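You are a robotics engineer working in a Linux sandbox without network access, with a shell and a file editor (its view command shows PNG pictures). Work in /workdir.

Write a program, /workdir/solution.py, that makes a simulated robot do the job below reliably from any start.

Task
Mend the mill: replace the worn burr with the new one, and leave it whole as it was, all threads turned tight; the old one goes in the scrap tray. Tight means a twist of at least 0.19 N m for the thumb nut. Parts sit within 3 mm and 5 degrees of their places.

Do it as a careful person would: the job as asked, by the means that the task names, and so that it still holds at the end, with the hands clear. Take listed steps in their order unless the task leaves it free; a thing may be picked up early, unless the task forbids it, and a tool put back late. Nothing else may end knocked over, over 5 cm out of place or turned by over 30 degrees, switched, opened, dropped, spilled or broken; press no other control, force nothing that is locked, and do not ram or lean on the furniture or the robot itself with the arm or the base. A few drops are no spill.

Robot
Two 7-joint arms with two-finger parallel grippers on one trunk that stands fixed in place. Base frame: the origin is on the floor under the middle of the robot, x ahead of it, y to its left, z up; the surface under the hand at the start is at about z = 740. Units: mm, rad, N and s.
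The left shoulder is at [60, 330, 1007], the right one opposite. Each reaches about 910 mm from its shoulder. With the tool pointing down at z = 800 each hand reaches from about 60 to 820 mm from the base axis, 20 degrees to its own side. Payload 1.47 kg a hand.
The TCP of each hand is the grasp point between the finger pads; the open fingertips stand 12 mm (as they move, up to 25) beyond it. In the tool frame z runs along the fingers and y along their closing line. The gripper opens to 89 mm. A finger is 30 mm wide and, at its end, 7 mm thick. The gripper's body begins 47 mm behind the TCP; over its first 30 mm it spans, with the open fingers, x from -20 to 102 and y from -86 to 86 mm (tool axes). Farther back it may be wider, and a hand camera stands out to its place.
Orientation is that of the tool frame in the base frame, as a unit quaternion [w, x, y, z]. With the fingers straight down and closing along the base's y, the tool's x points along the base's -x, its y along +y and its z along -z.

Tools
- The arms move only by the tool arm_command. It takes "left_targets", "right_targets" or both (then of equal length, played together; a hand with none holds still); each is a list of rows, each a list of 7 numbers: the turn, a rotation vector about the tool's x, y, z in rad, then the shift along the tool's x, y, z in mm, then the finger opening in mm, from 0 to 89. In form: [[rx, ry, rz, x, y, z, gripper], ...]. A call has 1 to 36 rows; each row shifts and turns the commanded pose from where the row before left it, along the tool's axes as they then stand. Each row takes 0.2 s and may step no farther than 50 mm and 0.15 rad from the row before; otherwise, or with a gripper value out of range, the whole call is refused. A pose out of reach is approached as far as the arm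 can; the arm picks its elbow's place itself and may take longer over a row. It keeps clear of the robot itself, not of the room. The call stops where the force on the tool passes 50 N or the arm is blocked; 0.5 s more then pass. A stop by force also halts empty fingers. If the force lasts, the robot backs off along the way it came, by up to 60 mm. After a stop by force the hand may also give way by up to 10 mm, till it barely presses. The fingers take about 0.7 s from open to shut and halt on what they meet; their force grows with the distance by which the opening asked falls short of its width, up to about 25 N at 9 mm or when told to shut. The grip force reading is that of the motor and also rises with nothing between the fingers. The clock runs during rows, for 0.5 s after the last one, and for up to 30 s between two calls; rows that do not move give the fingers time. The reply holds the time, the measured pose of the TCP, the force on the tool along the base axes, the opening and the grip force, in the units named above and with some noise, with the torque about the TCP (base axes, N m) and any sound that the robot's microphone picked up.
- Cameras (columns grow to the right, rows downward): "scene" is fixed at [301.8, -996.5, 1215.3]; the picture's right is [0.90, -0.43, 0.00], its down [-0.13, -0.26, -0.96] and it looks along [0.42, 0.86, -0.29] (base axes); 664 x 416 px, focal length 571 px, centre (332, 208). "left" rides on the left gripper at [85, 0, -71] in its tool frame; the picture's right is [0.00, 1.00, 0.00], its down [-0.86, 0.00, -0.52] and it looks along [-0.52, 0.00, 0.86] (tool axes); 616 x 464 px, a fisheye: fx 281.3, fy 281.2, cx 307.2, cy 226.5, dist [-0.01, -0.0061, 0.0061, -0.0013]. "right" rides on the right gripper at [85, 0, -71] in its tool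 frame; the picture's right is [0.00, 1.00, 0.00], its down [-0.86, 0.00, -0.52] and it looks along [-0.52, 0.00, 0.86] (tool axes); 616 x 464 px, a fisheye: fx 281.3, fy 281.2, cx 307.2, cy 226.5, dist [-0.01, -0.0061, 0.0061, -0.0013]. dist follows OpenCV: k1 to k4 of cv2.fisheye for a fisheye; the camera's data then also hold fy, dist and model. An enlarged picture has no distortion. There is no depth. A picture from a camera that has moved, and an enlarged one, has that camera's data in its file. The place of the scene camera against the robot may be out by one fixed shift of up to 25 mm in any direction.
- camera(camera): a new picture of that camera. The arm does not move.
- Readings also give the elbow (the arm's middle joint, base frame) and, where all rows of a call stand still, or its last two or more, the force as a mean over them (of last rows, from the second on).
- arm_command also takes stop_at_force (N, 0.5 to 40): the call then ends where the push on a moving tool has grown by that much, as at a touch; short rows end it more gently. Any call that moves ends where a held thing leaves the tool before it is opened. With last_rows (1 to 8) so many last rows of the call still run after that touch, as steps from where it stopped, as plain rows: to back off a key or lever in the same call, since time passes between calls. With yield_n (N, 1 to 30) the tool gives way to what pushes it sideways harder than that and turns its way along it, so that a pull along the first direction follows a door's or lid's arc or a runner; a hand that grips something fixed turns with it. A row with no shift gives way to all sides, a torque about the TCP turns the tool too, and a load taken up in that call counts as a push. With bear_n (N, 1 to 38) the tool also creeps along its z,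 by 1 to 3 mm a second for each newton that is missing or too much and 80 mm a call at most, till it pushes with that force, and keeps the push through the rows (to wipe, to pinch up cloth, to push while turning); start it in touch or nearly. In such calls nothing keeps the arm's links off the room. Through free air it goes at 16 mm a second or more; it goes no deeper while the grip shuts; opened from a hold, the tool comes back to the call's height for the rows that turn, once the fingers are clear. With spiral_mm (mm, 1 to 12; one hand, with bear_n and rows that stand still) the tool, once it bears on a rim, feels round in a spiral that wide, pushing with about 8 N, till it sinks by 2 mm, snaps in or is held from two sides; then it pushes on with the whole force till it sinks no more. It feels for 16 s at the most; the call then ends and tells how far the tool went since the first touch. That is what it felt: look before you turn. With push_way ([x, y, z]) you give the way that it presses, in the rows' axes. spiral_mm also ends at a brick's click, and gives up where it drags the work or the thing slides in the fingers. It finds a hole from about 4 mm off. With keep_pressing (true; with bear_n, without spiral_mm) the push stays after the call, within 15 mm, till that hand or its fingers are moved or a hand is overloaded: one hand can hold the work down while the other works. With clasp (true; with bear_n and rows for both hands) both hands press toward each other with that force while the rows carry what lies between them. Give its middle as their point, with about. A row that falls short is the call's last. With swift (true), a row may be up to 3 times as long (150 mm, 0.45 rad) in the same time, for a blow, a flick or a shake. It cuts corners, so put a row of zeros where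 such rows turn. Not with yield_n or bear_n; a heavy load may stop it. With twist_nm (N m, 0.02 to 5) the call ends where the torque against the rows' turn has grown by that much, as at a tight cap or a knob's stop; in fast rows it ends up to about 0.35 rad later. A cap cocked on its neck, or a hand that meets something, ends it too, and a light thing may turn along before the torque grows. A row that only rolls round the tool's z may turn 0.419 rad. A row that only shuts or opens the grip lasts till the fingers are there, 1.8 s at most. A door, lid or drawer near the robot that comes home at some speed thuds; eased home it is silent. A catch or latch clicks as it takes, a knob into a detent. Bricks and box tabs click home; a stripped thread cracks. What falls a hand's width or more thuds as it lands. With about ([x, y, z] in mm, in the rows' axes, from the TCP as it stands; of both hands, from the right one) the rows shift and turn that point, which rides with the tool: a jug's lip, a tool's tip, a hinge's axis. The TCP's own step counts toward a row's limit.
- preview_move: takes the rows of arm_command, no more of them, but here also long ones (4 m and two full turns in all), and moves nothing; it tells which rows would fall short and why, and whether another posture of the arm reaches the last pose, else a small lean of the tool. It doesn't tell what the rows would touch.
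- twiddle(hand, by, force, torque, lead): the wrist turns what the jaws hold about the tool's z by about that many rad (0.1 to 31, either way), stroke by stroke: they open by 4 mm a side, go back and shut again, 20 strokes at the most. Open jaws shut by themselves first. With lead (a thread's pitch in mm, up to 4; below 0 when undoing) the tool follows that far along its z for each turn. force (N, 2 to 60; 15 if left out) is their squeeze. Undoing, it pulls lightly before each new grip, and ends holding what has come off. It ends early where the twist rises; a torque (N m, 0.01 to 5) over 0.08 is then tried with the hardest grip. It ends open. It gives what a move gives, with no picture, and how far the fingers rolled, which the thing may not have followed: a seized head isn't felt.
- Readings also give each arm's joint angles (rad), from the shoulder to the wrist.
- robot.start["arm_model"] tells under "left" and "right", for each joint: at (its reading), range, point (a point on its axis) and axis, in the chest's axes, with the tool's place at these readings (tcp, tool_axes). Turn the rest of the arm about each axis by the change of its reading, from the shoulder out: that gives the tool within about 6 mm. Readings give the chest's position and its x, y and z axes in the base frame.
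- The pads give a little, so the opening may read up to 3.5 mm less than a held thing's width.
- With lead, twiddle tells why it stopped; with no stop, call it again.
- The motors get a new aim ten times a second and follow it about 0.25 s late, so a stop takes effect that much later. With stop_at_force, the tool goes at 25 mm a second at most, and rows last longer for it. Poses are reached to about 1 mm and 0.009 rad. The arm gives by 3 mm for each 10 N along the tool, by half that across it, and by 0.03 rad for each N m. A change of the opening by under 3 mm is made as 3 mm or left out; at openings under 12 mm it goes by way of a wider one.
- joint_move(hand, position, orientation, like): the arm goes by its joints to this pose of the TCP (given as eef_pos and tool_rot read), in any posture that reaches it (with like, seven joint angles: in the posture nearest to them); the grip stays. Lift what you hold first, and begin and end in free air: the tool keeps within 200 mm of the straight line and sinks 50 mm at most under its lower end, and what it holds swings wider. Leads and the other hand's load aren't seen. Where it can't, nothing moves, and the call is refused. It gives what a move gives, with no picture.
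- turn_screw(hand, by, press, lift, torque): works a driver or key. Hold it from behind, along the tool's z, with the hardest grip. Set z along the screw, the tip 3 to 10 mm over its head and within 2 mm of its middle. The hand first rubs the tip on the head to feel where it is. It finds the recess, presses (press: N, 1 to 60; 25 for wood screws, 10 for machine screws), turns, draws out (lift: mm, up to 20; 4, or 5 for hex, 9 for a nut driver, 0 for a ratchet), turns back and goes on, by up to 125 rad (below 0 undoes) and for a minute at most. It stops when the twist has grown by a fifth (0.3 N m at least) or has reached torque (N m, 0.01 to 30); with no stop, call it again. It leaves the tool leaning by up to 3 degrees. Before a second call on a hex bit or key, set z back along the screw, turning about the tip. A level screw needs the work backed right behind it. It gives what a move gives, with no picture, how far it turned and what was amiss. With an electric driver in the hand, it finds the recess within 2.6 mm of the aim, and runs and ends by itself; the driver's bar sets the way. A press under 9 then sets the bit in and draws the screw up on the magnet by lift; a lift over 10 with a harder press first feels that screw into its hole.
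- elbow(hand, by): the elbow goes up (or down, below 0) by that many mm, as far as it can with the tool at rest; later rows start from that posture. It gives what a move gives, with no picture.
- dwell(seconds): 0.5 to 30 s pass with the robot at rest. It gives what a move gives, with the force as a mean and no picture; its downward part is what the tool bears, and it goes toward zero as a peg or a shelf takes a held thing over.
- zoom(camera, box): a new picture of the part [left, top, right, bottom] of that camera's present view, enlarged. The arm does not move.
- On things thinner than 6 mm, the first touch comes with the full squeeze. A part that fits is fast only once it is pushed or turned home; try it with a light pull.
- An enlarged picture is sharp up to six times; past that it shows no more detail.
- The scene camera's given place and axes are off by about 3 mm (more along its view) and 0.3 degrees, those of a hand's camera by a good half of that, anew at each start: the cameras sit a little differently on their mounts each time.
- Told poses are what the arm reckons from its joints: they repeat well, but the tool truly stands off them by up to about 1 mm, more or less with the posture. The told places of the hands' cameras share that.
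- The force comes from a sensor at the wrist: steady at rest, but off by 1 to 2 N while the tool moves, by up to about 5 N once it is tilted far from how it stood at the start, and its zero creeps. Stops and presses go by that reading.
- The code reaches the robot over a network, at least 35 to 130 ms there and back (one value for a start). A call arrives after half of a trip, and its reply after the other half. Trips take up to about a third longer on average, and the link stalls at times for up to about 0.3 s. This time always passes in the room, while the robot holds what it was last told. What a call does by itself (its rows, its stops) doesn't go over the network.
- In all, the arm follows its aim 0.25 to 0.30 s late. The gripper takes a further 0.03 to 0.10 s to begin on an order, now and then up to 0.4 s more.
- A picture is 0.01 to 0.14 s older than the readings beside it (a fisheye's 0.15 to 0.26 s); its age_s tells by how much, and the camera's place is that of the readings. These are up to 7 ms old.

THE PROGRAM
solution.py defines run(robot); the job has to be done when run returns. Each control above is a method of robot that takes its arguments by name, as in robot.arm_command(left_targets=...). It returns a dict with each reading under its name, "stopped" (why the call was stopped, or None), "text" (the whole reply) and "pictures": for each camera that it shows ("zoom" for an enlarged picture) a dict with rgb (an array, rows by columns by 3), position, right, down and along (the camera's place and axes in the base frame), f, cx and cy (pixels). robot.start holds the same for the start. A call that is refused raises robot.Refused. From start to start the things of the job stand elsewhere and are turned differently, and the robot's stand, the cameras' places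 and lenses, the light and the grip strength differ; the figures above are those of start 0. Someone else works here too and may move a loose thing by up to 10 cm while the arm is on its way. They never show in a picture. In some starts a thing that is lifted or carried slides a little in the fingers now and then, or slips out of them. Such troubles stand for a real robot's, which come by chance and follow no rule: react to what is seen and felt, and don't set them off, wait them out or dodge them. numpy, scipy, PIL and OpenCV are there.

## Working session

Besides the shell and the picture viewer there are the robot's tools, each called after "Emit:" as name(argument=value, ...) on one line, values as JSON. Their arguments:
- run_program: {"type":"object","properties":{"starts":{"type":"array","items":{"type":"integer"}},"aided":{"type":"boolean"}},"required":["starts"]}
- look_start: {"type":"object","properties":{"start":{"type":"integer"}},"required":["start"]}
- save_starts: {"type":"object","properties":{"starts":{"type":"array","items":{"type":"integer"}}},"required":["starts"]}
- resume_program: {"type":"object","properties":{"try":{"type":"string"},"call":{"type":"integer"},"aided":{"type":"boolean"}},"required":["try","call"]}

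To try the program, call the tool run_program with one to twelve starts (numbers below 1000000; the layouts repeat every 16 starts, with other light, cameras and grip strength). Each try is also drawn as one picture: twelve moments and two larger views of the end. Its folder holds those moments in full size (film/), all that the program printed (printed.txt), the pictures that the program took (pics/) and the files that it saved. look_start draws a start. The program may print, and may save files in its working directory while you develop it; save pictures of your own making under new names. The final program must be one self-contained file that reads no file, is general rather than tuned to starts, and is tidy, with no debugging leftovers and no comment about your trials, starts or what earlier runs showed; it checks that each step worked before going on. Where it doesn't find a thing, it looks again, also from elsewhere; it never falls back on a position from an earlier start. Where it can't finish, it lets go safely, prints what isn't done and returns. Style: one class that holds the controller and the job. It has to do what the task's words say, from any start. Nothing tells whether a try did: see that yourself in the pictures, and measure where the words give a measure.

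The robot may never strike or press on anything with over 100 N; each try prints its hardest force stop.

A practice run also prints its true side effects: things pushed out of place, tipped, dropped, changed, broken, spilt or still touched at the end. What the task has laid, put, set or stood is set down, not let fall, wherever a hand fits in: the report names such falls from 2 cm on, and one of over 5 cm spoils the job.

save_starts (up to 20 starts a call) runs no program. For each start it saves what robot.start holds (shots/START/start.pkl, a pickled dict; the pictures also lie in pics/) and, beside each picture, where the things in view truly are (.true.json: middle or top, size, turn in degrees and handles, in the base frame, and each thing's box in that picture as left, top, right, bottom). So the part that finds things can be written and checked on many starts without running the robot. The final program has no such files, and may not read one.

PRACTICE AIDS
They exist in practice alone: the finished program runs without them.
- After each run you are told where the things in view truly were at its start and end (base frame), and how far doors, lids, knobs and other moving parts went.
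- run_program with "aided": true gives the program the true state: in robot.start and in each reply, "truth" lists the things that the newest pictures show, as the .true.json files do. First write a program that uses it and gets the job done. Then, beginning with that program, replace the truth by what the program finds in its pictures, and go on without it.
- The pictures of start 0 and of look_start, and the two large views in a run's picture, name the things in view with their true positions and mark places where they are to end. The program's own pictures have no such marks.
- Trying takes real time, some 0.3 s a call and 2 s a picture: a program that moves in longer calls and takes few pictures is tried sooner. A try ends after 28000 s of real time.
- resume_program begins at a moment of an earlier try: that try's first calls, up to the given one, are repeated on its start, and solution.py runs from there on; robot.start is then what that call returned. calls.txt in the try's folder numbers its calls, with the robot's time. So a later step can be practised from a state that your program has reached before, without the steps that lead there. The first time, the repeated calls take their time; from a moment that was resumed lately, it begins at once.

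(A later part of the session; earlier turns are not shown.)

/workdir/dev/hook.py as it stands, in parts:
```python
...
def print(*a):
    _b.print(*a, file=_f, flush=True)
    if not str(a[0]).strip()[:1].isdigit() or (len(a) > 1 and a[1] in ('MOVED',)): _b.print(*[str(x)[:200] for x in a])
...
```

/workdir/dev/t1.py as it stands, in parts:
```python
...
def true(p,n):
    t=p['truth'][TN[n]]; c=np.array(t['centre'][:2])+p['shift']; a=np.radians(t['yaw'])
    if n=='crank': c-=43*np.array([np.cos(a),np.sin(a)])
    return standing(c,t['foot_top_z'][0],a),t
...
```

```bash
cd /workdir && cut -c1-220 runs/035_start59/log.txt | grep -v "^PREVIEW" | sed -n 40,130p
```

```text
 252.7    21 inspect_hold worn burr span 9 score 0.85 at [499.7 100.8 763.9] tilt 1 d [-0.9 -1.1  0.3] [-0.   0.4  0. ] err [-1.3  1.8 -0.1] yaw -90.0 tilt 0
 256.1 LOWER worn burr [500. 100. 740.] left -0.0 stop r p [500.9  98.5 799.7] ln -1 tw 0.79 F [-0.2  0.6 -2.3] T -0.01 o 20.8 q [ 0.5  0.7  0.3  1.6 -0.3  0.9 -0.6]  err [-2.  3.  0.] yaw -90.0 tilt 0
 260.2    22 find worn burr span 8 score 0.84 at [500.2  98.8 740. ] tilt 0 d [1.2 0.2 0. ] [0. 0. 0.] err [-1.8  0.8  0. ] yaw -90.0 tilt 0
 268.9    23 find_around worn burr span 130 score 0.84 at [502.2  98.3 740. ] tilt 0 d [0.4 2.  0. ] [0. 0. 0.] err [0.2 0.3 0. ] yaw -90.0 tilt 0
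 268.9    24 find worn burr span 8 score 0.79 at [502.  98. 740.] tilt 0 d [ 0.4 -0.1  0. ] [0. 0. 0.] err [ 0. -0.  0.] yaw -90.0 tilt 0
 268.9 PLAN worn burr left heading 90 lean -0 twist -1.09 rel -0
 275.3    25 find worn burr span 12 score 0.92 at [502.1  97.  740. ] tilt 0 d [1.  0.1 0. ] [0. 0. 0.] err [ 0.1 -1.   0. ] yaw -90.0 tilt 0
 275.3 PLAN worn burr left heading 90 lean -0 twist -1.09 rel -0
 283.5 TOOK worn burr l p [501.6  97.3 815. ] ln 0 tw -1.09 F [ 0.1 -0.2 -2.2] T 0.01 o 20.8 q [ 0.2  0.3  0.2  2.1 -0.1  0.7 -1. ]
 288.0    tray (array([605.7, 357.1, 744. ]), ' err [ 2.7 -9.9  0. ] yaw -120.0 tilt None')
 290.0    26 inspect_hold worn burr span 9 score 0.88 at [600.8 361.3 801.1] tilt 1 d [-1.2  0.3 -3.1] [ 0.  -0.6  0. ] err [-0.2  0.3 -2.9] yaw -90.0 tilt 0
 295.4 LOWER worn burr [600.7 360.4 744. ] left -3.0 stop l p [600.5 359.1 804.1] ln -1 tw -1.63 F [ 0.3  0.1 -0.9] T 0.01 o 20.8 q [-0.1  0.5  0.1  1.9 -0.1  0.8 -1.6]  err [-0.3  0.4  0. ] yaw -90.0 tilt 0
 299.3    27 find worn burr span 8 score 0.92 at [601.  359.2 744. ] tilt 0 d [1.3 0.4 0. ] [0. 0. 0.] err [ 0.  -0.8  0. ] yaw -90.0 tilt 0
 299.3    tray (array([605.8, 356.4, 744. ]), ' err [  2.8 -10.6   0. ] yaw -120.0 tilt None')
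 305.2    28 find_around new burr span 130 score 0.83 at [ 628.4 -237.8  740. ] tilt 0 d [-0.3 -0.7  0. ] [0. 0. 0.] err [-1.6  1.2  0. ] yaw -140.0 tilt 0
 305.2    29 find new burr span 8 score 0.79 at [ 628.9 -238.3  740. ] tilt 0 d [0.4 0.5 0. ] [0. 0. 0.] err [-1.1  0.7  0. ] yaw -140.0 tilt 0
 305.2 PLAN new burr right heading -110 lean -0 twist 1.06 rel -0
 311.6    30 find new burr span 12 score 0.88 at [ 629.  -238.1  740. ] tilt 0 d [-0.2  0.   0. ] [0. 0. 0.] err [-1.   0.9  0. ] yaw -140.0 tilt 0
 311.6 PLAN new burr right heading -110 lean -0 twist 1.06 rel -0
 317.4 MOVED new burr [630.0, -239.0, 763.0] -> [ 701. -241.  763.] -135.0 0
Trying again: the new burr is not in the fingers.
 318.5 RECOVER r p [ 628.7 -238.6  800.3] ln -0 tw 1.06 F [-0.5  0.7  0. ] T 0.0 o 0.0 q [ 0.1  0.6  0.1  1.8 -0.1  0.8 -1. ]
 327.8    31 find_around new burr span 130 score 0.72 at [ 699.2 -239.8  740. ] tilt 0 d [ 0.2 70.5  0. ] [ 0.  0. -0.] err [-1.8  1.2  0. ] yaw -135.0 tilt 0
 327.8    32 find new burr span 3 score 0.63 at [ 699.6 -240.4  740. ] tilt 0 d [0. 0. 0.] [ 0.  0. -0.] err [-1.4  0.6  0. ] yaw -135.0 tilt 0 alt 0:0.63 110:0.37
 327.8 PLAN new burr right heading -130 lean -0 twist 0.73 rel -0
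 340.6    33 find new burr span 3 score 0.86 at [ 699.5 -239.7  740. ] tilt 0 d [-0. -0.  0.] [ 0.  0. -0.] err [-1.5  1.3  0. ] yaw -135.0 tilt 0 alt 0:0.86 110:0.29
 340.6 PLAN new burr right heading -130 lean -0 twist 0.73 rel -0
 353.7 TOOK new burr r p [ 699.3 -240.   815. ] ln 0 tw 0.73 F [-0.1  0.7 -2.7] T -0.01 o 20.8 q [ 0.1  0.8  0.   1.4 -0.   1.  -0.7]
 356.2 SLID new burr [-0.4  1.3 36. ] [-11.7 -57.9 218.1] tilt 100 [647.0, -211.0, 762.0] r p [ 699.5 -239.4  979.9] ln -0 tw 0.73 F [ 0.   0.4 -0.5] T -0.01 o 0.0 q [ 0.1  0.7  0.1  1.1 -0.   1.4 -0.7]
 356.2 TEXT heard: thud
 356.2 STOP stopped in row 6 (right hand): the held thing left the tool; the commanded pose is now the measured one r p [ 699.5 -239.4  979.9] ln -0 tw 0.73 F [ 0.   0.4 -0.5] T -0.01 o 0.0 q [ 0.1  0.7  0.1  1.1 -0.   1
Trying again: the new burr is not in the fingers.
 356.2 RECOVER r p [ 699.5 -239.4  979.9] ln -0 tw 0.73 F [ 0.   0.4 -0.5] T -0.01 o 0.0 q [ 0.1  0.7  0.1  1.1 -0.   1.4 -0.7]
 358.3 MOVED new burr [647.0, -211.0, 762.0] -> [ 642. -191.  757.] -119.0 107
 362.5    34 find_around new burr span 130 score 0.52 at [ 655.4 -352.8  740. ] tilt 0 d [113.7 -43.3  -0. ] [ 0.  0. -0.] cerr [  13.4 -161.8    6. ] tilt 107
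 362.5    35 find new burr span 3 score 0.35 at [ 653.5 -350.9  740. ] tilt 0 d [ 0.2 -0.1  0. ] [0. 0. 0.] cerr [  11.5 -159.9    6. ] tilt 107 alt 0:0.35 110:0.45
 362.5    could_lie new burr [ 653.5 -350.9] False 315
 362.5    36 find new burr span 3 score 0.10 at [ 665.7 -206.9  756.5] tilt 96 d [ 3.5 -6.   3. ] [-10.9  -5.3  -2.2] cerr [ 42.7 -28.6  -3.1] tilt 107 alt 0:0.08 100:0.10 110:0.11
 375.8    37 find_around new burr span 130 score 0.69 at [514.1 -98.1 740. ] tilt 0 d [ -91.3 -127.    -0. ] [ 0.  0. -0.] cerr [-127.9   92.9    6. ] tilt 107
 375.8    38 find new burr span 3 score 0.48 at [513.8 -98.6 740. ] tilt 0 d [-0. -0. -0.] [ 0.  0. -0.] cerr [-128.2   92.4    6. ] tilt 107 alt 0:0.48 110:0.38
 375.8    could_lie new burr [513.8 -98.6] False 316
 375.8    39 find new burr span 3 score 0.45 at [ 661.8 -196.8  763.8] tilt 106 d [ 0.4  0.1 -0. ] [ 0.2 -0.5  0. ] cerr [-1.2  1.   0.5] tilt 107 alt 0:0.21 110:0.46
 375.8 PLAN new burr right heading 162 lean 30 twist -0.58 rel -76
 396.4    40 find new burr span 3 score 0.55 at [ 661.6 -196.9  764. ] tilt 106 d [-0.6 -0.1 -0.2] [-0.1  0.8 -0. ] cerr [-1.5  0.6  0.6] tilt 107 alt 0:0.26 110:0.55
 396.4 PLAN new burr right heading 163 lean 30 twist -0.56 rel -76
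Trying again: the fingers touched something on their way to the new burr.
 406.6 RECOVER r p [ 607.9 -180.4  773. ] ln 30 tw -0.56 F [-0.4  0.7 -0.2] T -0.06 o 36.8 q [ 0.5  0.5 -0.3  2.1 -1.   0.2  1.6]
 416.9    41 find_around new burr span 130 score 0.41 at [633.7 -65.6 740. ] tilt 0 d [  65.3 -117.2    0. ] [0. 0. 0.] cerr [ -8.3 125.4   6. ] tilt 107
 416.9    42 find new burr span 3 score 0.29 at [633.8 -64.1 740. ] tilt 0 d [ 0.  -0.1  0. ] [0. 0. 0.] cerr [ -8.2 126.9   6. ] tilt 107 alt 0:0.29 110:0.36
 416.9    could_lie new burr [633.8 -64.1] False 117
 416.9    43 find new burr span 3 score 0.51 at [ 662.1 -196.7  765.4] tilt 108 d [-0.5 -0.1 -0.3] [-0.2  0.7 -0.1] cerr [-0.8  0.8  1.3] tilt 107 alt 0:0.22 110:0.51
 431.1 PLAN new burr left heading 163 lean 30 twist 0.45 rel -78
 439.5    44 find new burr span 3 score 0.52 at [ 664.3 -197.7  766.5] tilt 110 d [-4.   0.4 -1. ] [3.6 5.5 0.9] cerr [ 1.7 -0.3  1.8] tilt 107 alt 0:0.27 100:0.52 110:0.46
Trying again: the new burr is not where it was.
 439.5 RECOVER l p [ 584.5 -172.2  818.3] ln 30 tw 0.47 F [-0.5  0.8 -0.3] T -0.04 o 51.5 q [ 0.9  0.8 -0.1  1.5 -0.5  0.4  0.9]
 456.2    45 find_around new burr span 130 score 0.40 at [632.7 -63.8 740. ] tilt 0 d [  67.4 -118.3    0. ] [ 0.  0. -0.] cerr [ -9.3 127.2   6. ] tilt 107
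 456.2    46 find new burr span 3 score 0.28 at [634.1 -63.6 740. ] tilt 0 d [0.1 0.1 0. ] [0. 0. 0.] cerr [ -7.9 127.4   6. ] tilt 107 alt 0:0.28 110:0.36
 456.2    could_lie new burr [634.1 -63.6] False 117
 456.2    47 find new burr span 3 score 0.50 at [ 662.2 -196.3  764.7] tilt 107 d [-1.9 -0.5 -0.5] [-0.4  2.7 -0.1] cerr [-0.8  1.1  0.9] tilt 107 alt 0:0.21 100:0.50 110:0.50
 469.3 PLAN new burr left heading 163 lean 30 twist 0.45 rel -77
 477.7    48 find new burr span 3 score 0.53 at [ 664.5 -197.8  764. ] tilt 106 d [-2.5  0.1 -0.9] [0.3 3.4 0.1] cerr [ 1.4 -0.2  0.5] tilt 107 alt 0:0.26 100:0.53 110:0.48
 477.7 PLAN new burr left heading 163 lean 30 twist 0.45 rel -76
Trying again: the fingers touched something on their way to the new burr.
 488.0 RECOVER l p [ 609.9 -181.5  774.5] ln 30 tw 0.45 F [-0.2  0.5 -0.5] T -0.03 o 36.8 q [ 0.9  1.  -0.1  1.3 -0.4  0.4  0.8]
 500.5    49 find_around new burr span 130 score 0.42 at [ 721.7 -154.4  740. ] tilt 0 d [-42.  -58.3   0. ] [0. 0. 0.] cerr [79.7 36.6  6. ] tilt 107
 500.5    50 find new burr span 3 score 0.26 at [ 722.1 -152.9  740. ] tilt 0 d [0.1 0.1 0. ] [0. 0. 0.] cerr [80.1 38.1  6. ] tilt 107 alt 0:0.26 110:0.49
 500.5    could_lie new burr [ 722.1 -152.9] False 120
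 500.5    51 find new burr span 3 score 0.52 at [ 662.1 -196.3  765.2] tilt 108 d [ 0.4 -0.2 -0.1] [-0.3 -0.5 -0.1] cerr [-0.8  1.   1.2] tilt 107 alt 0:0.22 110:0.52
 500.5 PLAN new burr right heading 163 lean 30 twist -0.56 rel -78
 521.0    52 find new burr span 3 score 0.56 at [ 661.9 -197.   762.7] tilt 105 d [0.4 0.1 0.1] [ 0.1 -0.5  0. ] cerr [-1.4  0.6 -0.1] tilt 107 alt 0:0.24 110:0.56
 521.0 PLAN new burr right heading 163 lean 30 twist -0.57 rel -75
Trying again: the fingers touched something on their way to the new burr.
 530.8 RECOVER r p [ 607.7 -181.   772.9] ln 30 tw -0.56 F [-0.9  1.2  1. ] T -0.07 o 36.8 q [ 0.5  0.5 -0.3  2.1 -1.   0.2  1.6]
 541.1    53 find_around new burr span 130 score 0.41 at [632.2 -64.2 740. ] tilt 0 d [  68.1 -117.8    0. ] [ 0.  0. -0.] cerr [ -9.8 126.8   6. ] tilt 107
 541.1    54 find new burr span 3 score 0.28 at [633.7 -63.6 740. ] tilt 0 d [0.1 1.  0. ] [0. 0. 0.] cerr [ -8.3 127.4   6. ] tilt 107 alt 0:0.28 110:0.36
 541.1    could_lie new burr [633.7 -63.6] False 118
 541.1    55 find new burr span 3 score 0.52 at [ 662.1 -196.   765.3] tilt 108 d [ 0.3 -0.2 -0.2] [-0.4 -0.3 -0.1] cerr [-0.9  1.2  1.2] tilt 107 alt 0:0.21 110:0.52
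 541.1 PLAN new burr right heading -17 lean -20 twist 2.59 rel 88
 561.1    56 find new burr span 3 score 0.73 at [ 660.1 -196.3  764.4] tilt 107 d [ 0.2  0.1 -0.1] [ 0.3 -0.3  0.1] cerr [-2.9  1.2  0.8] tilt 107 alt 0:0.15 110:0.73
 561.1 PLAN new burr right heading -17 lean -20 twist 2.58 rel 87
 573.1 STOP stopped in row 4 (right hand): the held thing left the tool; the commanded pose is now the measured one r p [ 611.8 -180.9  784.9] ln -20 tw 2.58 F [ 0.4  1.1 -0.3] T -0.08 o 0.0 q [ 0.1  0.5  0.2  2.1 -0.8  
Trying again: the new burr is not in the fingers.
 573.1 RECOVER r p [ 611.8 -180.9  784.9] ln -20 tw 2.58 F [ 0.4  1.1 -0.3] T -0.08 o 0.0 q [ 0.1  0.5  0.2  2.1 -0.8  0.4 -1.9]
 583.9    57 find_around new burr span 130 score 0.41 at [ 721.3 -154.5  740. ] tilt 0 d [-46.8 -57.4   0. ] [0. 0. 0.] cerr [78.3 34.5  6. ] tilt 107
 583.9    58 find new burr span 3 score 0.23 at [ 721.7 -152.6  740. ] tilt 0 d [-0.2  1.5  0. ] [0. 0. 0.] cerr [78.7 36.4  6. ] tilt 107 alt 0:0.24 110:0.49
 583.9    could_lie new burr [ 721.7 -152.6] False 120
 583.9    59 find new burr span 3 score 0.47 at [ 661.5 -197.5  765.2] tilt 108 d [-0.  -0.1 -0. ] [-0.2  0.  -0.1] cerr [-1.3  0.8  1.1] tilt 107 alt 0:0.22 110:0.47
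 597.0 PLAN new burr left heading 155 lean 30 twist 0.30 rel -78
 606.3    60 find new burr span 3 score 0.51 at [ 664.5 -198.7  762.7] tilt 105 d [-1.2 -0.1 -0.7] [-0.1  1.8 -0. ] cerr [ 1.2 -0.6 -0.1] tilt 107 alt 0:0.26 100:0.51 110:0.44
 606.3 PLAN new burr left heading 156 lean 30 twist 0.32 rel -75
Trying again: the fingers touched something on their way to the new burr.
```

```bash
cd /workdir && cat dev/dr.py | head -40; ls runs/035_start59/film runs/035_start59/pics | head -40; python dev/dr.py s1 3 runs/035_start59/{39,40,41,56}_*.pkl runs/035_start52/{26,27}_*.pkl; grep -v "^PREVIEW" runs/035_start52/log.txt | cut -c1-200 | sed -n 36,90p
```

```text
# draw fits: python dev/dr.py out cols files
from t1 import *
fs=sys.argv[3:]; ims=[]
for f in fs:
    v=L(f); ims.append(draw(v,PARTS[v['name']],v['found']))
sheet(ims,sys.argv[1],int(sys.argv[2]),min(616,1850//int(sys.argv[2])),[f.split('/')[-2]+' '+f.split('/')[-1][:-4]+' %.2f'%L(f)['score'] for f in fs])
runs/035_start59/film:
00_0s.png
01_52s.png
02_107s.png
03_156s.png
04_254s.png
05_394s.png
06_612s.png
07_802s.png
08_989s.png
09_1161s.png
10_1430s.png
11_1755s.png

runs/035_start59/pics:
000_left.json
000_left.png
000_right.json
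000_right.png
000_scene.json
000_scene.png
003_left.json
003_left.png
007_right.json
007_right.png
012_left.json
012_left.png
013_left.json
013_left.png
019_right.json
019_right.png
020_zoom.json
020_zoom.png
021_zoom.json
021_zoom.png
025_zoom.json
025_zoom.png
028_zoom.json
028_zoom.png
032_zoom.json
 217.9 PLAN worn burr right heading -90 lean -0 twist 1.06 rel -0
 227.8    20 find worn burr span 0 score 0.48 at [628.4  -9.1 806. ] tilt 0 d [-0.5 -0.1  1. ] [ 0.  0. -0.] err [-1.6  0.9  1. ] yaw -90.0 tilt 0
 227.8 PLAN worn burr right heading -90 lean -0 twist 1.06 rel -0
 239.3 TOOK worn burr r p [628.8  -9.7 981.7] ln -0 tw 1.06 F [ 0.5 -0.1 -2.3] T -0.01 o 20.8 q [ 0.3  0.7  0.3  1.  -0.2  1.5 -1. ]
 243.0 SLID worn burr [-0.1  0.4 36.7] [-24.9  56.8 223. ] tilt 106 [509.0, 23.0, 758.0] r p [452.   49.2 980.8] ln -0 tw 0.80 F [ 1.  -0.4 -0.2] T -0.01 o 0.0 q [ 0.4  0.3  0.4  1.7 -0.1  1.2 -0.7]
 243.0 TEXT heard: thud
 243.0 STOP stopped in row 7 (right hand): the held thing left the tool; the commanded pose is now the measured one r p [452.   49.2 980.8] ln -0 tw 0.80 F [ 1.  -0.4 -0.2] T -0.01 o 0.0 q [ 0.4  0.3 
Trying again: the worn burr is not in the fingers.
 243.0 RECOVER r p [452.   49.2 980.8] ln -0 tw 0.80 F [ 1.  -0.4 -0.2] T -0.01 o 0.0 q [ 0.4  0.3  0.4  1.7 -0.1  1.2 -0.7]
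 244.2 MOVED worn burr [509.0, 23.0, 758.0] -> [521.  28. 757.] -83.0 107
 248.0    21 find_around worn burr span 130 score 0.55 at [449.1 -76.5 740. ] tilt 0 d [125.5  -1.5   0. ] [0. 0. 0.] cerr [ -71.9 -104.5    6. ] tilt 107
 248.0    22 find worn burr span 3 score 0.42 at [449.9 -76.2 740. ] tilt 0 d [0. 0. 0.] [0. 0. 0.] cerr [ -71.1 -104.2    6. ] tilt 107 alt 0:0.42 110:0.22
 248.0    could_lie worn burr [449.9 -76.2] False 311
 248.0    23 find worn burr span 3 score 0.18 at [460.1  14.4 755.8] tilt 96 d [ 4.6 -2.5 -0.1] [-3.4 -5.8 -0.7] cerr [-39.1  -6.6  -3.4] tilt 107 alt 0:-0.01 100:0.18 110:0.17
 248.0    could_lie worn burr [460.1  14.4] False 313
 260.4    24 find_around worn burr span 130 score 0.56 at [452.3 -76.7 740. ] tilt 0 d [102.3 -60.    0. ] [0. 0. 0.] cerr [ -68.7 -104.7    6. ] tilt 107
 260.4    25 find worn burr span 3 score 0.40 at [452.2 -76.  740. ] tilt 0 d [0.  0.1 0. ] [0. 0. 0.] cerr [ -68.8 -104.     6. ] tilt 107 alt 0:0.40 110:0.25
 260.4    could_lie worn burr [452.2 -76. ] False 316
 260.4    26 find worn burr span 3 score 0.68 at [497.1  26.2 764.6] tilt 107 d [0. 0. 0.] [ 0. -0.  0.] cerr [-2.   0.7  0.9] tilt 107 alt 0:0.21 110:0.68
 260.4 PLAN worn burr right heading -174 lean 30 twist -0.54 rel 137
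 279.6    27 find worn burr span 3 score 0.89 at [495.9  24.6 763.5] tilt 106 d [ 0.2 -0.   0.1] [-0.1 -0.3 -0. ] cerr [-3.1 -0.9  0.3] tilt 107 alt 0:0.28 110:0.89
 279.6 PLAN worn burr right heading -174 lean 30 twist -0.54 rel 136
Trying again: the fingers touched something on their way to the worn burr.
 288.1 RECOVER r p [510.3  26.4 801.1] ln 30 tw -0.56 F [0.7 0.4 0.7] T -0.04 o 36.8 q [ 0.8  0.4 -0.1  2.1 -1.   0.3  1.5]
 297.7    28 find_around worn burr span 130 score 0.56 at [451.4 -77.3 740. ] tilt 0 d [-55.5 -96.4   0. ] [0. 0. 0.] cerr [ -68.6 -105.3    6. ] tilt 107
 297.7    29 find worn burr span 3 score 0.42 at [451.4 -77.2 740. ] tilt 0 d [0.2 0.  0. ] [0. 0. 0.] cerr [ -68.6 -105.2    6. ] tilt 107 alt 0:0.42 110:0.24
 297.7    could_lie worn burr [451.4 -77.2] False 316
 297.7    30 find worn burr span 3 score 0.66 at [496.3  25.9 764.6] tilt 107 d [-0.2 -0.2 -0.2] [-0.3  0.3 -0.1] cerr [-1.8  0.4  0.9] tilt 107 alt 0:0.20 110:0.66
 311.5 PLAN worn burr left heading -174 lean 30 twist 0.68 rel 137
 317.9    31 find worn burr span 3 score 0.79 at [498.5  27.2 762.3] tilt 104 d [-0.1 -0.   0. ] [0.1 0.1 0. ] cerr [ 0.6  1.9 -0.3] tilt 107 alt 0:0.30 100:0.79 110:0.81
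 317.9 PLAN worn burr left heading -173 lean 30 twist 0.69 rel 134
Trying again: the fingers touched something on their way to the worn burr.
 327.3 RECOVER l p [517.9  29.7 792.4] ln 30 tw 0.69 F [ 0.1 -0.1 -0.2] T 0.04 o 36.8 q [ 0.5  0.4  0.2  2.2 -1.2  0.4  1.8]
 339.0    32 find_around worn burr span 130 score 0.57 at [451.9 -76.6 740. ] tilt 0 d [-58.7 -97.5   0. ] [0. 0. 0.] cerr [ -67.1 -105.6    6. ] tilt 107
 339.0    33 find worn burr span 3 score 0.42 at [451.2 -75.8 740. ] tilt 0 d [0.  0.3 0. ] [0. 0. 0.] cerr [ -67.8 -104.8    6. ] tilt 107 alt 0:0.42 110:0.23
 339.0    could_lie worn burr [451.2 -75.8] False 314
 339.0    34 find worn burr span 3 score 0.67 at [494.3  27.3 763.2] tilt 105 d [-0.  -0.3  0. ] [-0.5  0.1 -0.1] cerr [-2.6  0.4  0.2] tilt 107 alt 0:0.23 110:0.67
 339.0 PLAN worn burr right heading -175 lean 30 twist -0.56 rel 135
 358.4    35 find worn burr span 3 score 0.88 at [493.9  26.2 763.3] tilt 105 d [-0.   0.1  0.1] [0.2 0.  0. ] cerr [-3.  -1.1  0.2] tilt 107 alt 0:0.30 110:0.88
 358.4 PLAN worn burr right heading -176 lean 30 twist -0.58 rel 135
Trying again: the fingers touched something on their way to the worn burr.
 367.8 RECOVER r p [513.4  27.9 792.5] ln 30 tw -0.59 F [1.  0.5 0.1] T -0.04 o 36.8 q [ 0.8  0.5 -0.2  2.1 -1.   0.3  1.5]
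 377.6    36 find_around worn burr span 130 score 0.56 at [451.6 -76.9 740. ] tilt 0 d [-50.1 -99.6   0. ] [ 0.  0. -0.] cerr [ -65.4 -104.9    6. ] tilt 107
 377.6    37 find worn burr span 3 score 0.42 at [451.  -76.9 740. ] tilt 0 d [-0.1 -0.2  0. ] [0. 0. 0.] cerr [ -66.  -104.9    6. ] tilt 107 alt 0:0.42 110:0.22
 377.6    could_lie worn burr [451.  -76.9] False 315
 377.6    38 find worn burr span 3 score 0.67 at [493.3  27.1 765. ] tilt 108 d [-0.3 -0.  -0.3] [-0.   0.5 -0. ] cerr [-1.9  1.   1.1] tilt 107 alt 0:0.22 110:0.67
 392.8 PLAN worn burr left heading -175 lean 30 twist 0.66 rel 138
 399.0    39 find worn burr span 3 score 0.79 at [495.7  28.3 762.4] tilt 104 d [-0.1  0.1 -0. ] [0.1 0.1 0. ] cerr [ 0.9  2.2 -0.2] tilt 107 alt 0:0.29 100:0.79 110:0.82
 399.0 PLAN worn burr left heading -175 lean 30 twist 0.66 rel 134
Trying again: the fingers touched something on their way to the worn burr.
 409.5 RECOVER l p [526.7  31.7 772.7] ln 30 tw 0.66 F [-0.3  0.3 -0.4] T 0.01 o 36.8 q [ 0.6  0.5  0.   2.1 -1.2  0.4  1.8]
 421.1    40 find_around worn burr span 130 score 0.57 at [451.3 -76.9 740. ] tilt 0 d [ -53.5 -100.9    0. ] [ 0.  0. -0.] cerr [ -64.7 -105.9    6. ] tilt 107
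 421.1    41 find worn burr span 3 score 0.43 at [451.3 -76.6 740. ] tilt 0 d [-0.  0.  0.] [0. 0. 0.] cerr [ -64.7 -105.6    6. ] tilt 107 alt 0:0.43 110:0.24
 421.1    could_lie worn burr [451.3 -76.6] False 316
 421.1    42 find worn burr span 3 score 0.69 at [492.1  28.6 765. ] tilt 108 d [-0.3  0.1 -0.3] [0.1 0.6 0. ] cerr [-2.   1.   1.1] tilt 107 alt 0:0.20 110:0.69Traceback (most recent call last):
  File "/workdir/dev/dr.py", line 6, in <module>
    sheet(ims,sys.argv[1],int(sys.argv[2]),min(616,1850//int(sys.argv[2])),[f.split('/')[-2]+' '+f.split('/')[-1][:-4]+' %.2f'%L(f)['score'] for f in fs])
    ~~~~~^^^^^^^^^^^^^^^^^^^^^^^^^^^^^^^^^^^^^^^^^^^^^^^^^^^^^^^^^^^^^^^^^^^^^^^^^^^^^^^^^^^^^^^^^^^^^^^^^^^^^^^^^^^^^^^^^^^^^^^^^^^^^^^^^^^^^^^^^^^^^^^^^
  File "/workdir/dev/ds.py", line 13, in sheet
    cv2.imwrite(out,np.vstack([np.hstack(T[i:i+cols]) for i in range(0,len(T),cols)])[...,::-1])
    ~~~~~~~~~~~^^^^^^^^^^^^^^^^^^^^^^^^^^^^^^^^^^^^^^^^^^^^^^^^^^^^^^^^^^^^^^^^^^^^^^^^^^^^^^^^^
cv2.error: OpenCV(4.12.0) /io/opencv/modules/imgcodecs/src/loadsave.cpp:1051: error: (-2:Unspecified error) could not find a writer for the specified extension in function 'imwrite_'
```

```bash
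cd /workdir && python dev/dr.py pics/s1.png 3 runs/035_start59/{39,40,41,56}_*.pkl runs/035_start52/{26,27}_*.pkl; cat runs/035_start59/calls.txt | sed -n 215,260p | cut -c1-150
```

```text
215 351.2 s arm_command
216 352.3 s arm_command
217 353.7 s arm_command
218 356.2 s arm_command
219 358.3 s arm_command
220 358.4 s preview_move
221 360.0 s arm_command
222 361.4 s arm_command
223 362.5 s dwell
224 362.6 s camera
225 362.7 s zoom
226 363.2 s zoom
227 368.2 s zoom
228 373.4 s preview_move
229 374.7 s arm_command
230 375.8 s dwell
231 375.8 s camera
232 375.9 s zoom
233 376.4 s zoom
234 381.4 s zoom
235 386.8 s preview_move
236 390.9 s arm_command
237 394.1 s arm_command
238 395.3 s arm_command
239 396.4 s dwell
240 396.4 s zoom
241 401.9 s preview_move
242 403.5 s arm_command
243 406.6 s arm_command
244 409.4 s arm_command
245 409.5 s preview_move
246 410.5 s arm_command
247 414.6 s arm_command
248 415.8 s arm_command
249 416.9 s dwell
250 416.9 s camera
251 417.1 s zoom
252 417.6 s zoom
253 423.0 s zoom
254 431.1 s arm_command
255 431.2 s preview_move
256 436.2 s arm_command
257 438.4 s arm_command
258 439.5 s dwell
259 439.6 s zoom
260 447.7 s arm_command
```

View /workdir/pics/s1.png

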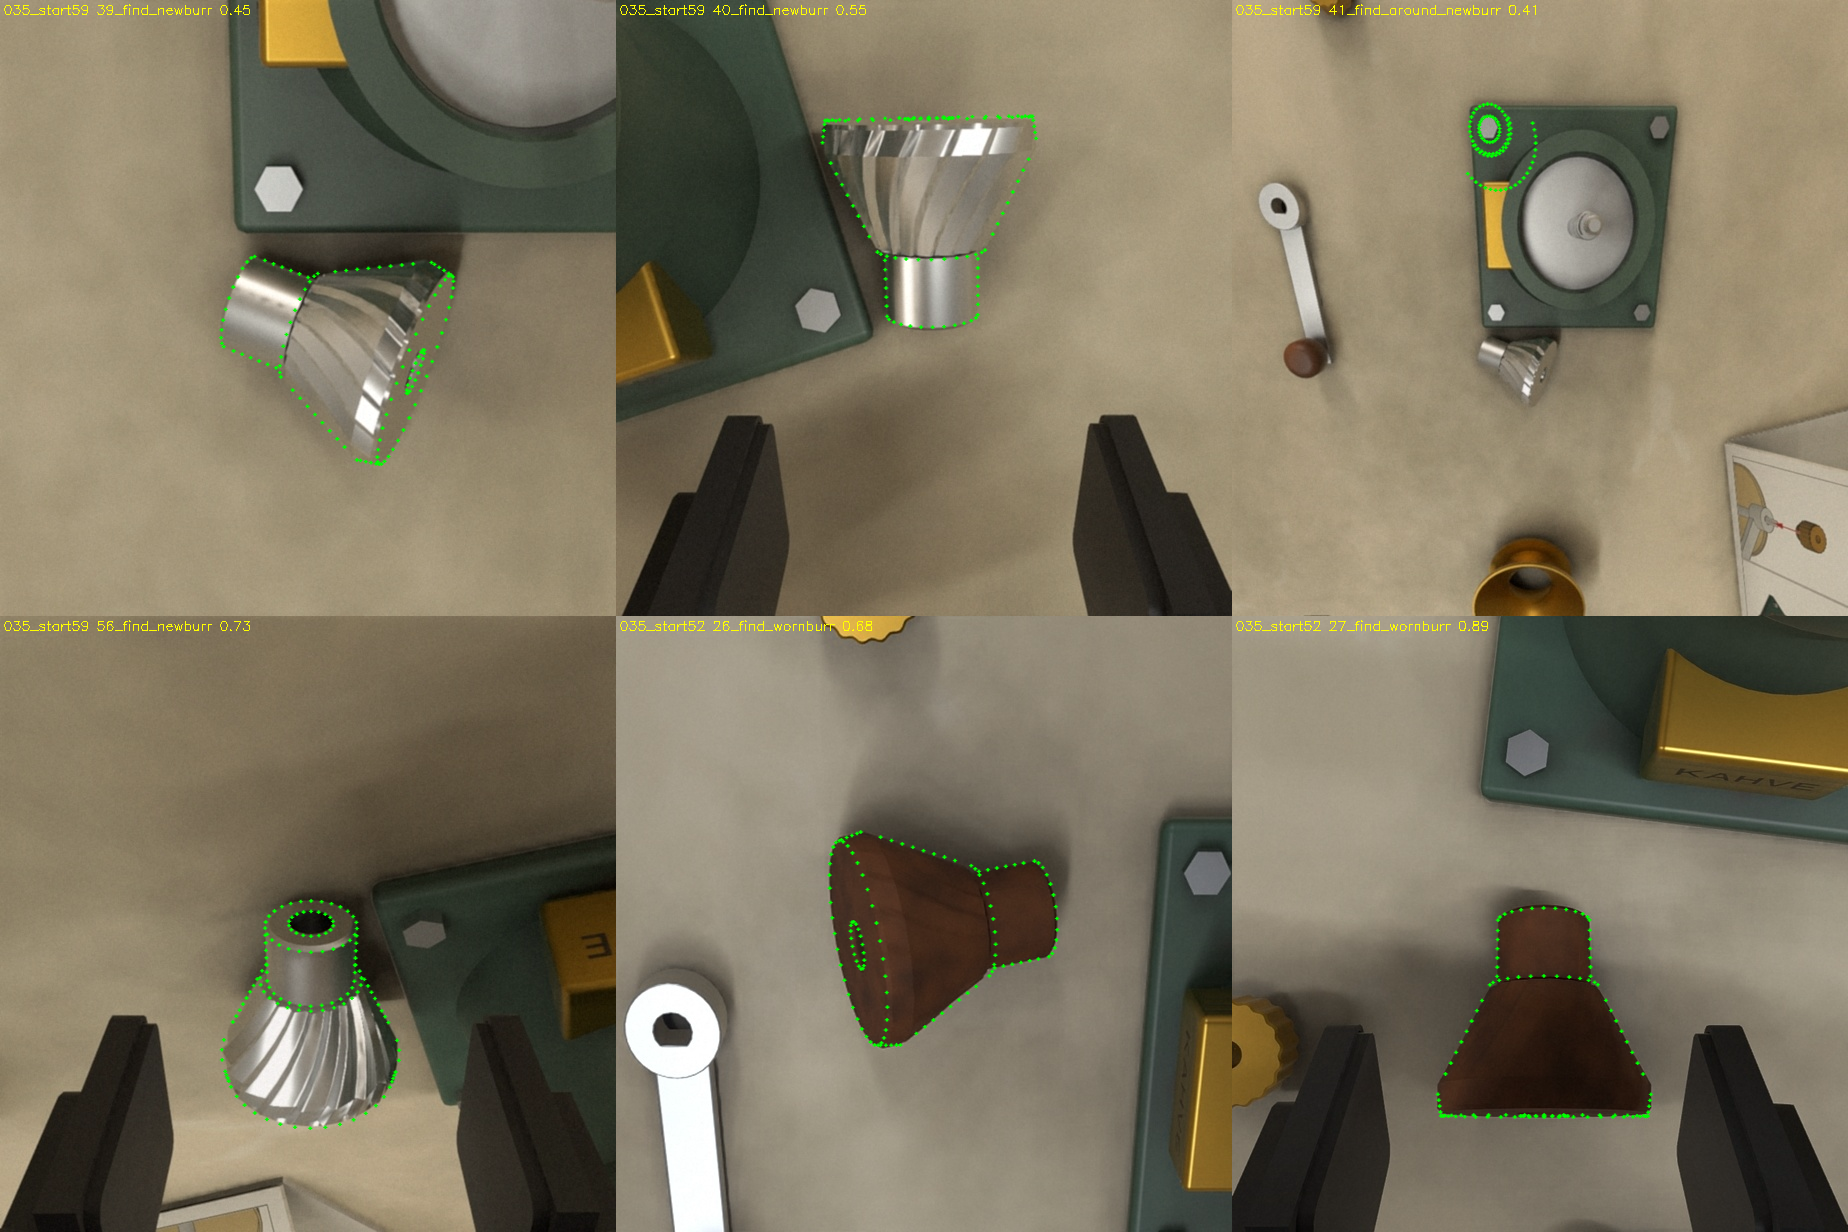

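```bash
cd /workdir && python - <<'E'
import json,glob
f=sorted(glob.glob('shots/0/pics/*scene*.true.json'))[0]
for t in json.load(open(f)) if isinstance(json.load(open(f)),list) else json.load(open(f)).get('things',[]): print({k:v for k,v in t.items() if k!='box'})
E
python - <<'E'
import cv2,numpy as np,glob
ims=[cv2.resize(cv2.imread(f),None,fx=2,fy=2,interpolation=0) for f in sorted(glob.glob('/workdir/runs/035_*/bare.png'))]
cv2.imwrite('/workdir/pics/s2.png',np.vstack([np.hstack(ims[i:i+3]) for i in range(0,12,3)]))
E
cat dev/ed.py; cat dev/inject.py; grep -n "posts" src/*.py | cut -c1-170
```

```text
{'name': 'new burr', 'centre': [655.0, -271.0, 763.0], 'size': [48.0, 46.0, 46.0], 'yaw': -21.0, 'tilt': 0, 'foot_top_z': [740.0, 786.0]}
{'name': 'brass hopper', 'centre': [680.0, -110.0, 839.0], 'size': [92.0, 92.0, 60.0], 'yaw': -90.0, 'tilt': 0, 'foot_top_z': [809.0, 869.0]}
{'name': 'mill crank', 'centre': [680.0, -153.0, 902.0], 'size': [110.0, 24.0, 38.0], 'yaw': -90.0, 'tilt': 0, 'foot_top_z': [883.0, 921.0]}
{'name': 'thumb nut', 'centre': [680.0, -110.0, 905.0], 'size': [26.0, 26.0, 17.0], 'yaw': -90.0, 'tilt': 0, 'foot_top_z': [897.0, 914.0]}
{'name': 'worn burr', 'centre': [680.0, -110.0, 828.0], 'size': [48.0, 46.0, 46.0], 'yaw': -90.0, 'tilt': 0, 'foot_top_z': [805.0, 851.0]}
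{'name': 'scrap', 'top': [583.0, 268.0, 744.0], 'size': [124.0, 104.0], 'yaw': -121.0}
class Ed:
    def __init__(s,f): s.f=f; s.s=open(f).read()
    def __call__(s,a,b,n=1):
        assert s.s.count(a)==n,(s.s.count(a),a)
        s.s=s.s.replace(a,b); open(s.f,'w').write(s.s)
H=Ed('/workdir/src/head.py'); J=Ed('/workdir/src/job.py')


# ---- dev: injected drops ----
_LAY = {655: 0, 709: 1, 736: 2, 534: 3, 667: 4, 749: 5, 443: 6, 607: 7, 591: 8, 821: 9, 630: 11, 662: 12, 627: 13, 641: 14, 615: 15}
_SCEN = SCENARIOS
class _I: todo = None; count = {}
_take = MillMender.take
def take(m, name, hand):
    _take(m, name, hand)
    if _I.todo is None:
        x = [t for t in m.robot.start['truth'] if t['name'] == 'new burr']
        x = int(round(x[0]['centre'][0] if x else _D.T['new burr']['centre'][0]))
        _I.todo = list(_SCEN.get(_LAY.get(x, 10), []))
    _I.count[name] = _I.count.get(name, 0) + 1
    if _I.todo and _I.todo[0][0] == name and _I.count[name] >= _I.todo[0][1]:
        _, _, where, z, turn = _I.todo.pop(0)
        xy = m.at['mill'][:2, 3] + where
        goal = m.facing(xy, z, -PARTS[name].heading)
        m.travel(raised(goal, 10) @ m.hold)
        m.move(frame(goal[:3, 3], np.radians(turn)) @ frame(-goal[:3, 3]) @ goal @ m.hold)
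        m.grip(70); m.call('dwell', seconds=2); m.grip(0)
        print('DROPPED', name, _true(name)[1]['centre'], _true(name)[1]['yaw'], _true(name)[1]['tilt'])
        m.check_load()
MillMender.take = take
src/head.py:40:    posts: list                 # upright cylinders that enclose it: x, radius, height
src/head.py:68:        return max(x + radius for x, radius, _ in self.posts)
src/head.py:76:    posts=[(0, 24, 46)], patch=[*cross(8, 46), (0, 0, 12)],
src/head.py:82:    colour=BROWN, posts=[(0, 12, 14), (43, 20, 6), (86, 12, 38)], patch=[(86, 0, 14), (86, 0, 20), (86, 0, 26)],
src/head.py:87:        colour=BRASS, posts=[(0, 85, 10), (0, 62, 76), (0, 5, 169)], patch=cross(30, 119), pinch=(0, 0, 140),
src/head.py:89:    'scrap tray': Part(colour=RED, posts=[(0, 85, 25)]),
src/head.py:91:        colour=BRASS, posts=[(0, 13, 17)], patch=cross(8, 15),
src/head.py:104:        colour=BRASS, posts=[(0, 46, 60)], patch=cross(30, 50), brim=(45.5, 60),
src/head.py:247:def distances(balls, posts):
src/head.py:249:    beside = norm(balls[:, None, :2] - posts[:, :2], axis=-1) - balls[:, 3:] - posts[:, 3]
src/head.py:250:    return beside, balls[:, 2:3] - balls[:, 3:] - posts[:, 2]
src/head.py:253:def room(pose, balls, posts):
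src/head.py:254:    return np.maximum(*distances(placed(pose, balls), posts)).min(initial=np.inf)
src/job.py:86:        hand, start, posts = self.hand, self.aim[self.hand], self.posts()
src/job.py:93:            beside, above = distances(placed(pose, balls), np.vstack([posts, (0, 0, TABLE + 10, np.inf)]))
src/job.py:169:    def posts(self, without=(), strange=False):
src/job.py:170:        """The known things as posts (x, y, top, radius); with strange, also all else that isn't bare table."""
src/job.py:171:        known = {name: [(*carried(pose, (x, 0, top)), radius) for x, radius, top in PARTS[name].posts]
src/job.py:173:        posts = [post for name in known if name not in (self.load, *without) for post in known[name]]
src/job.py:177:            posts += list(cells[distances(cells, np.vstack(list(known.values())))[0].min(1) > 40])
src/job.py:178:        return np.reshape(posts, (-1, 4))
src/job.py:182:        posts, xy, radius = self.posts(without=[name, 'scrap tray']), place[:2, 3], PARTS[name].posts[0][1]
src/job.py:183:        taken = (norm(posts[:, :2] - xy, axis=1) < 0.72 * (posts[:, 3] + radius)) & (posts[:, 2] < TABLE + 80)
src/job.py:349:        posts = self.posts(without=list(PARTS) if on_mill(place) else [name], strange=not on_mill(place))
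src/job.py:356:            clear = min(room(pose, fingers, posts) for pose in poses)
src/job.py:480:        posts, fingers, body = self.posts(strange=True), hand_shape(part.gap), part_shape(part)
src/job.py:490:                    + 10 * max(0, (130 if leaning else 70) - room(place, body, posts))
src/job.py:491:                    + 30 * max(0, 25 - room(place @ self.hold, fingers, posts)))
```

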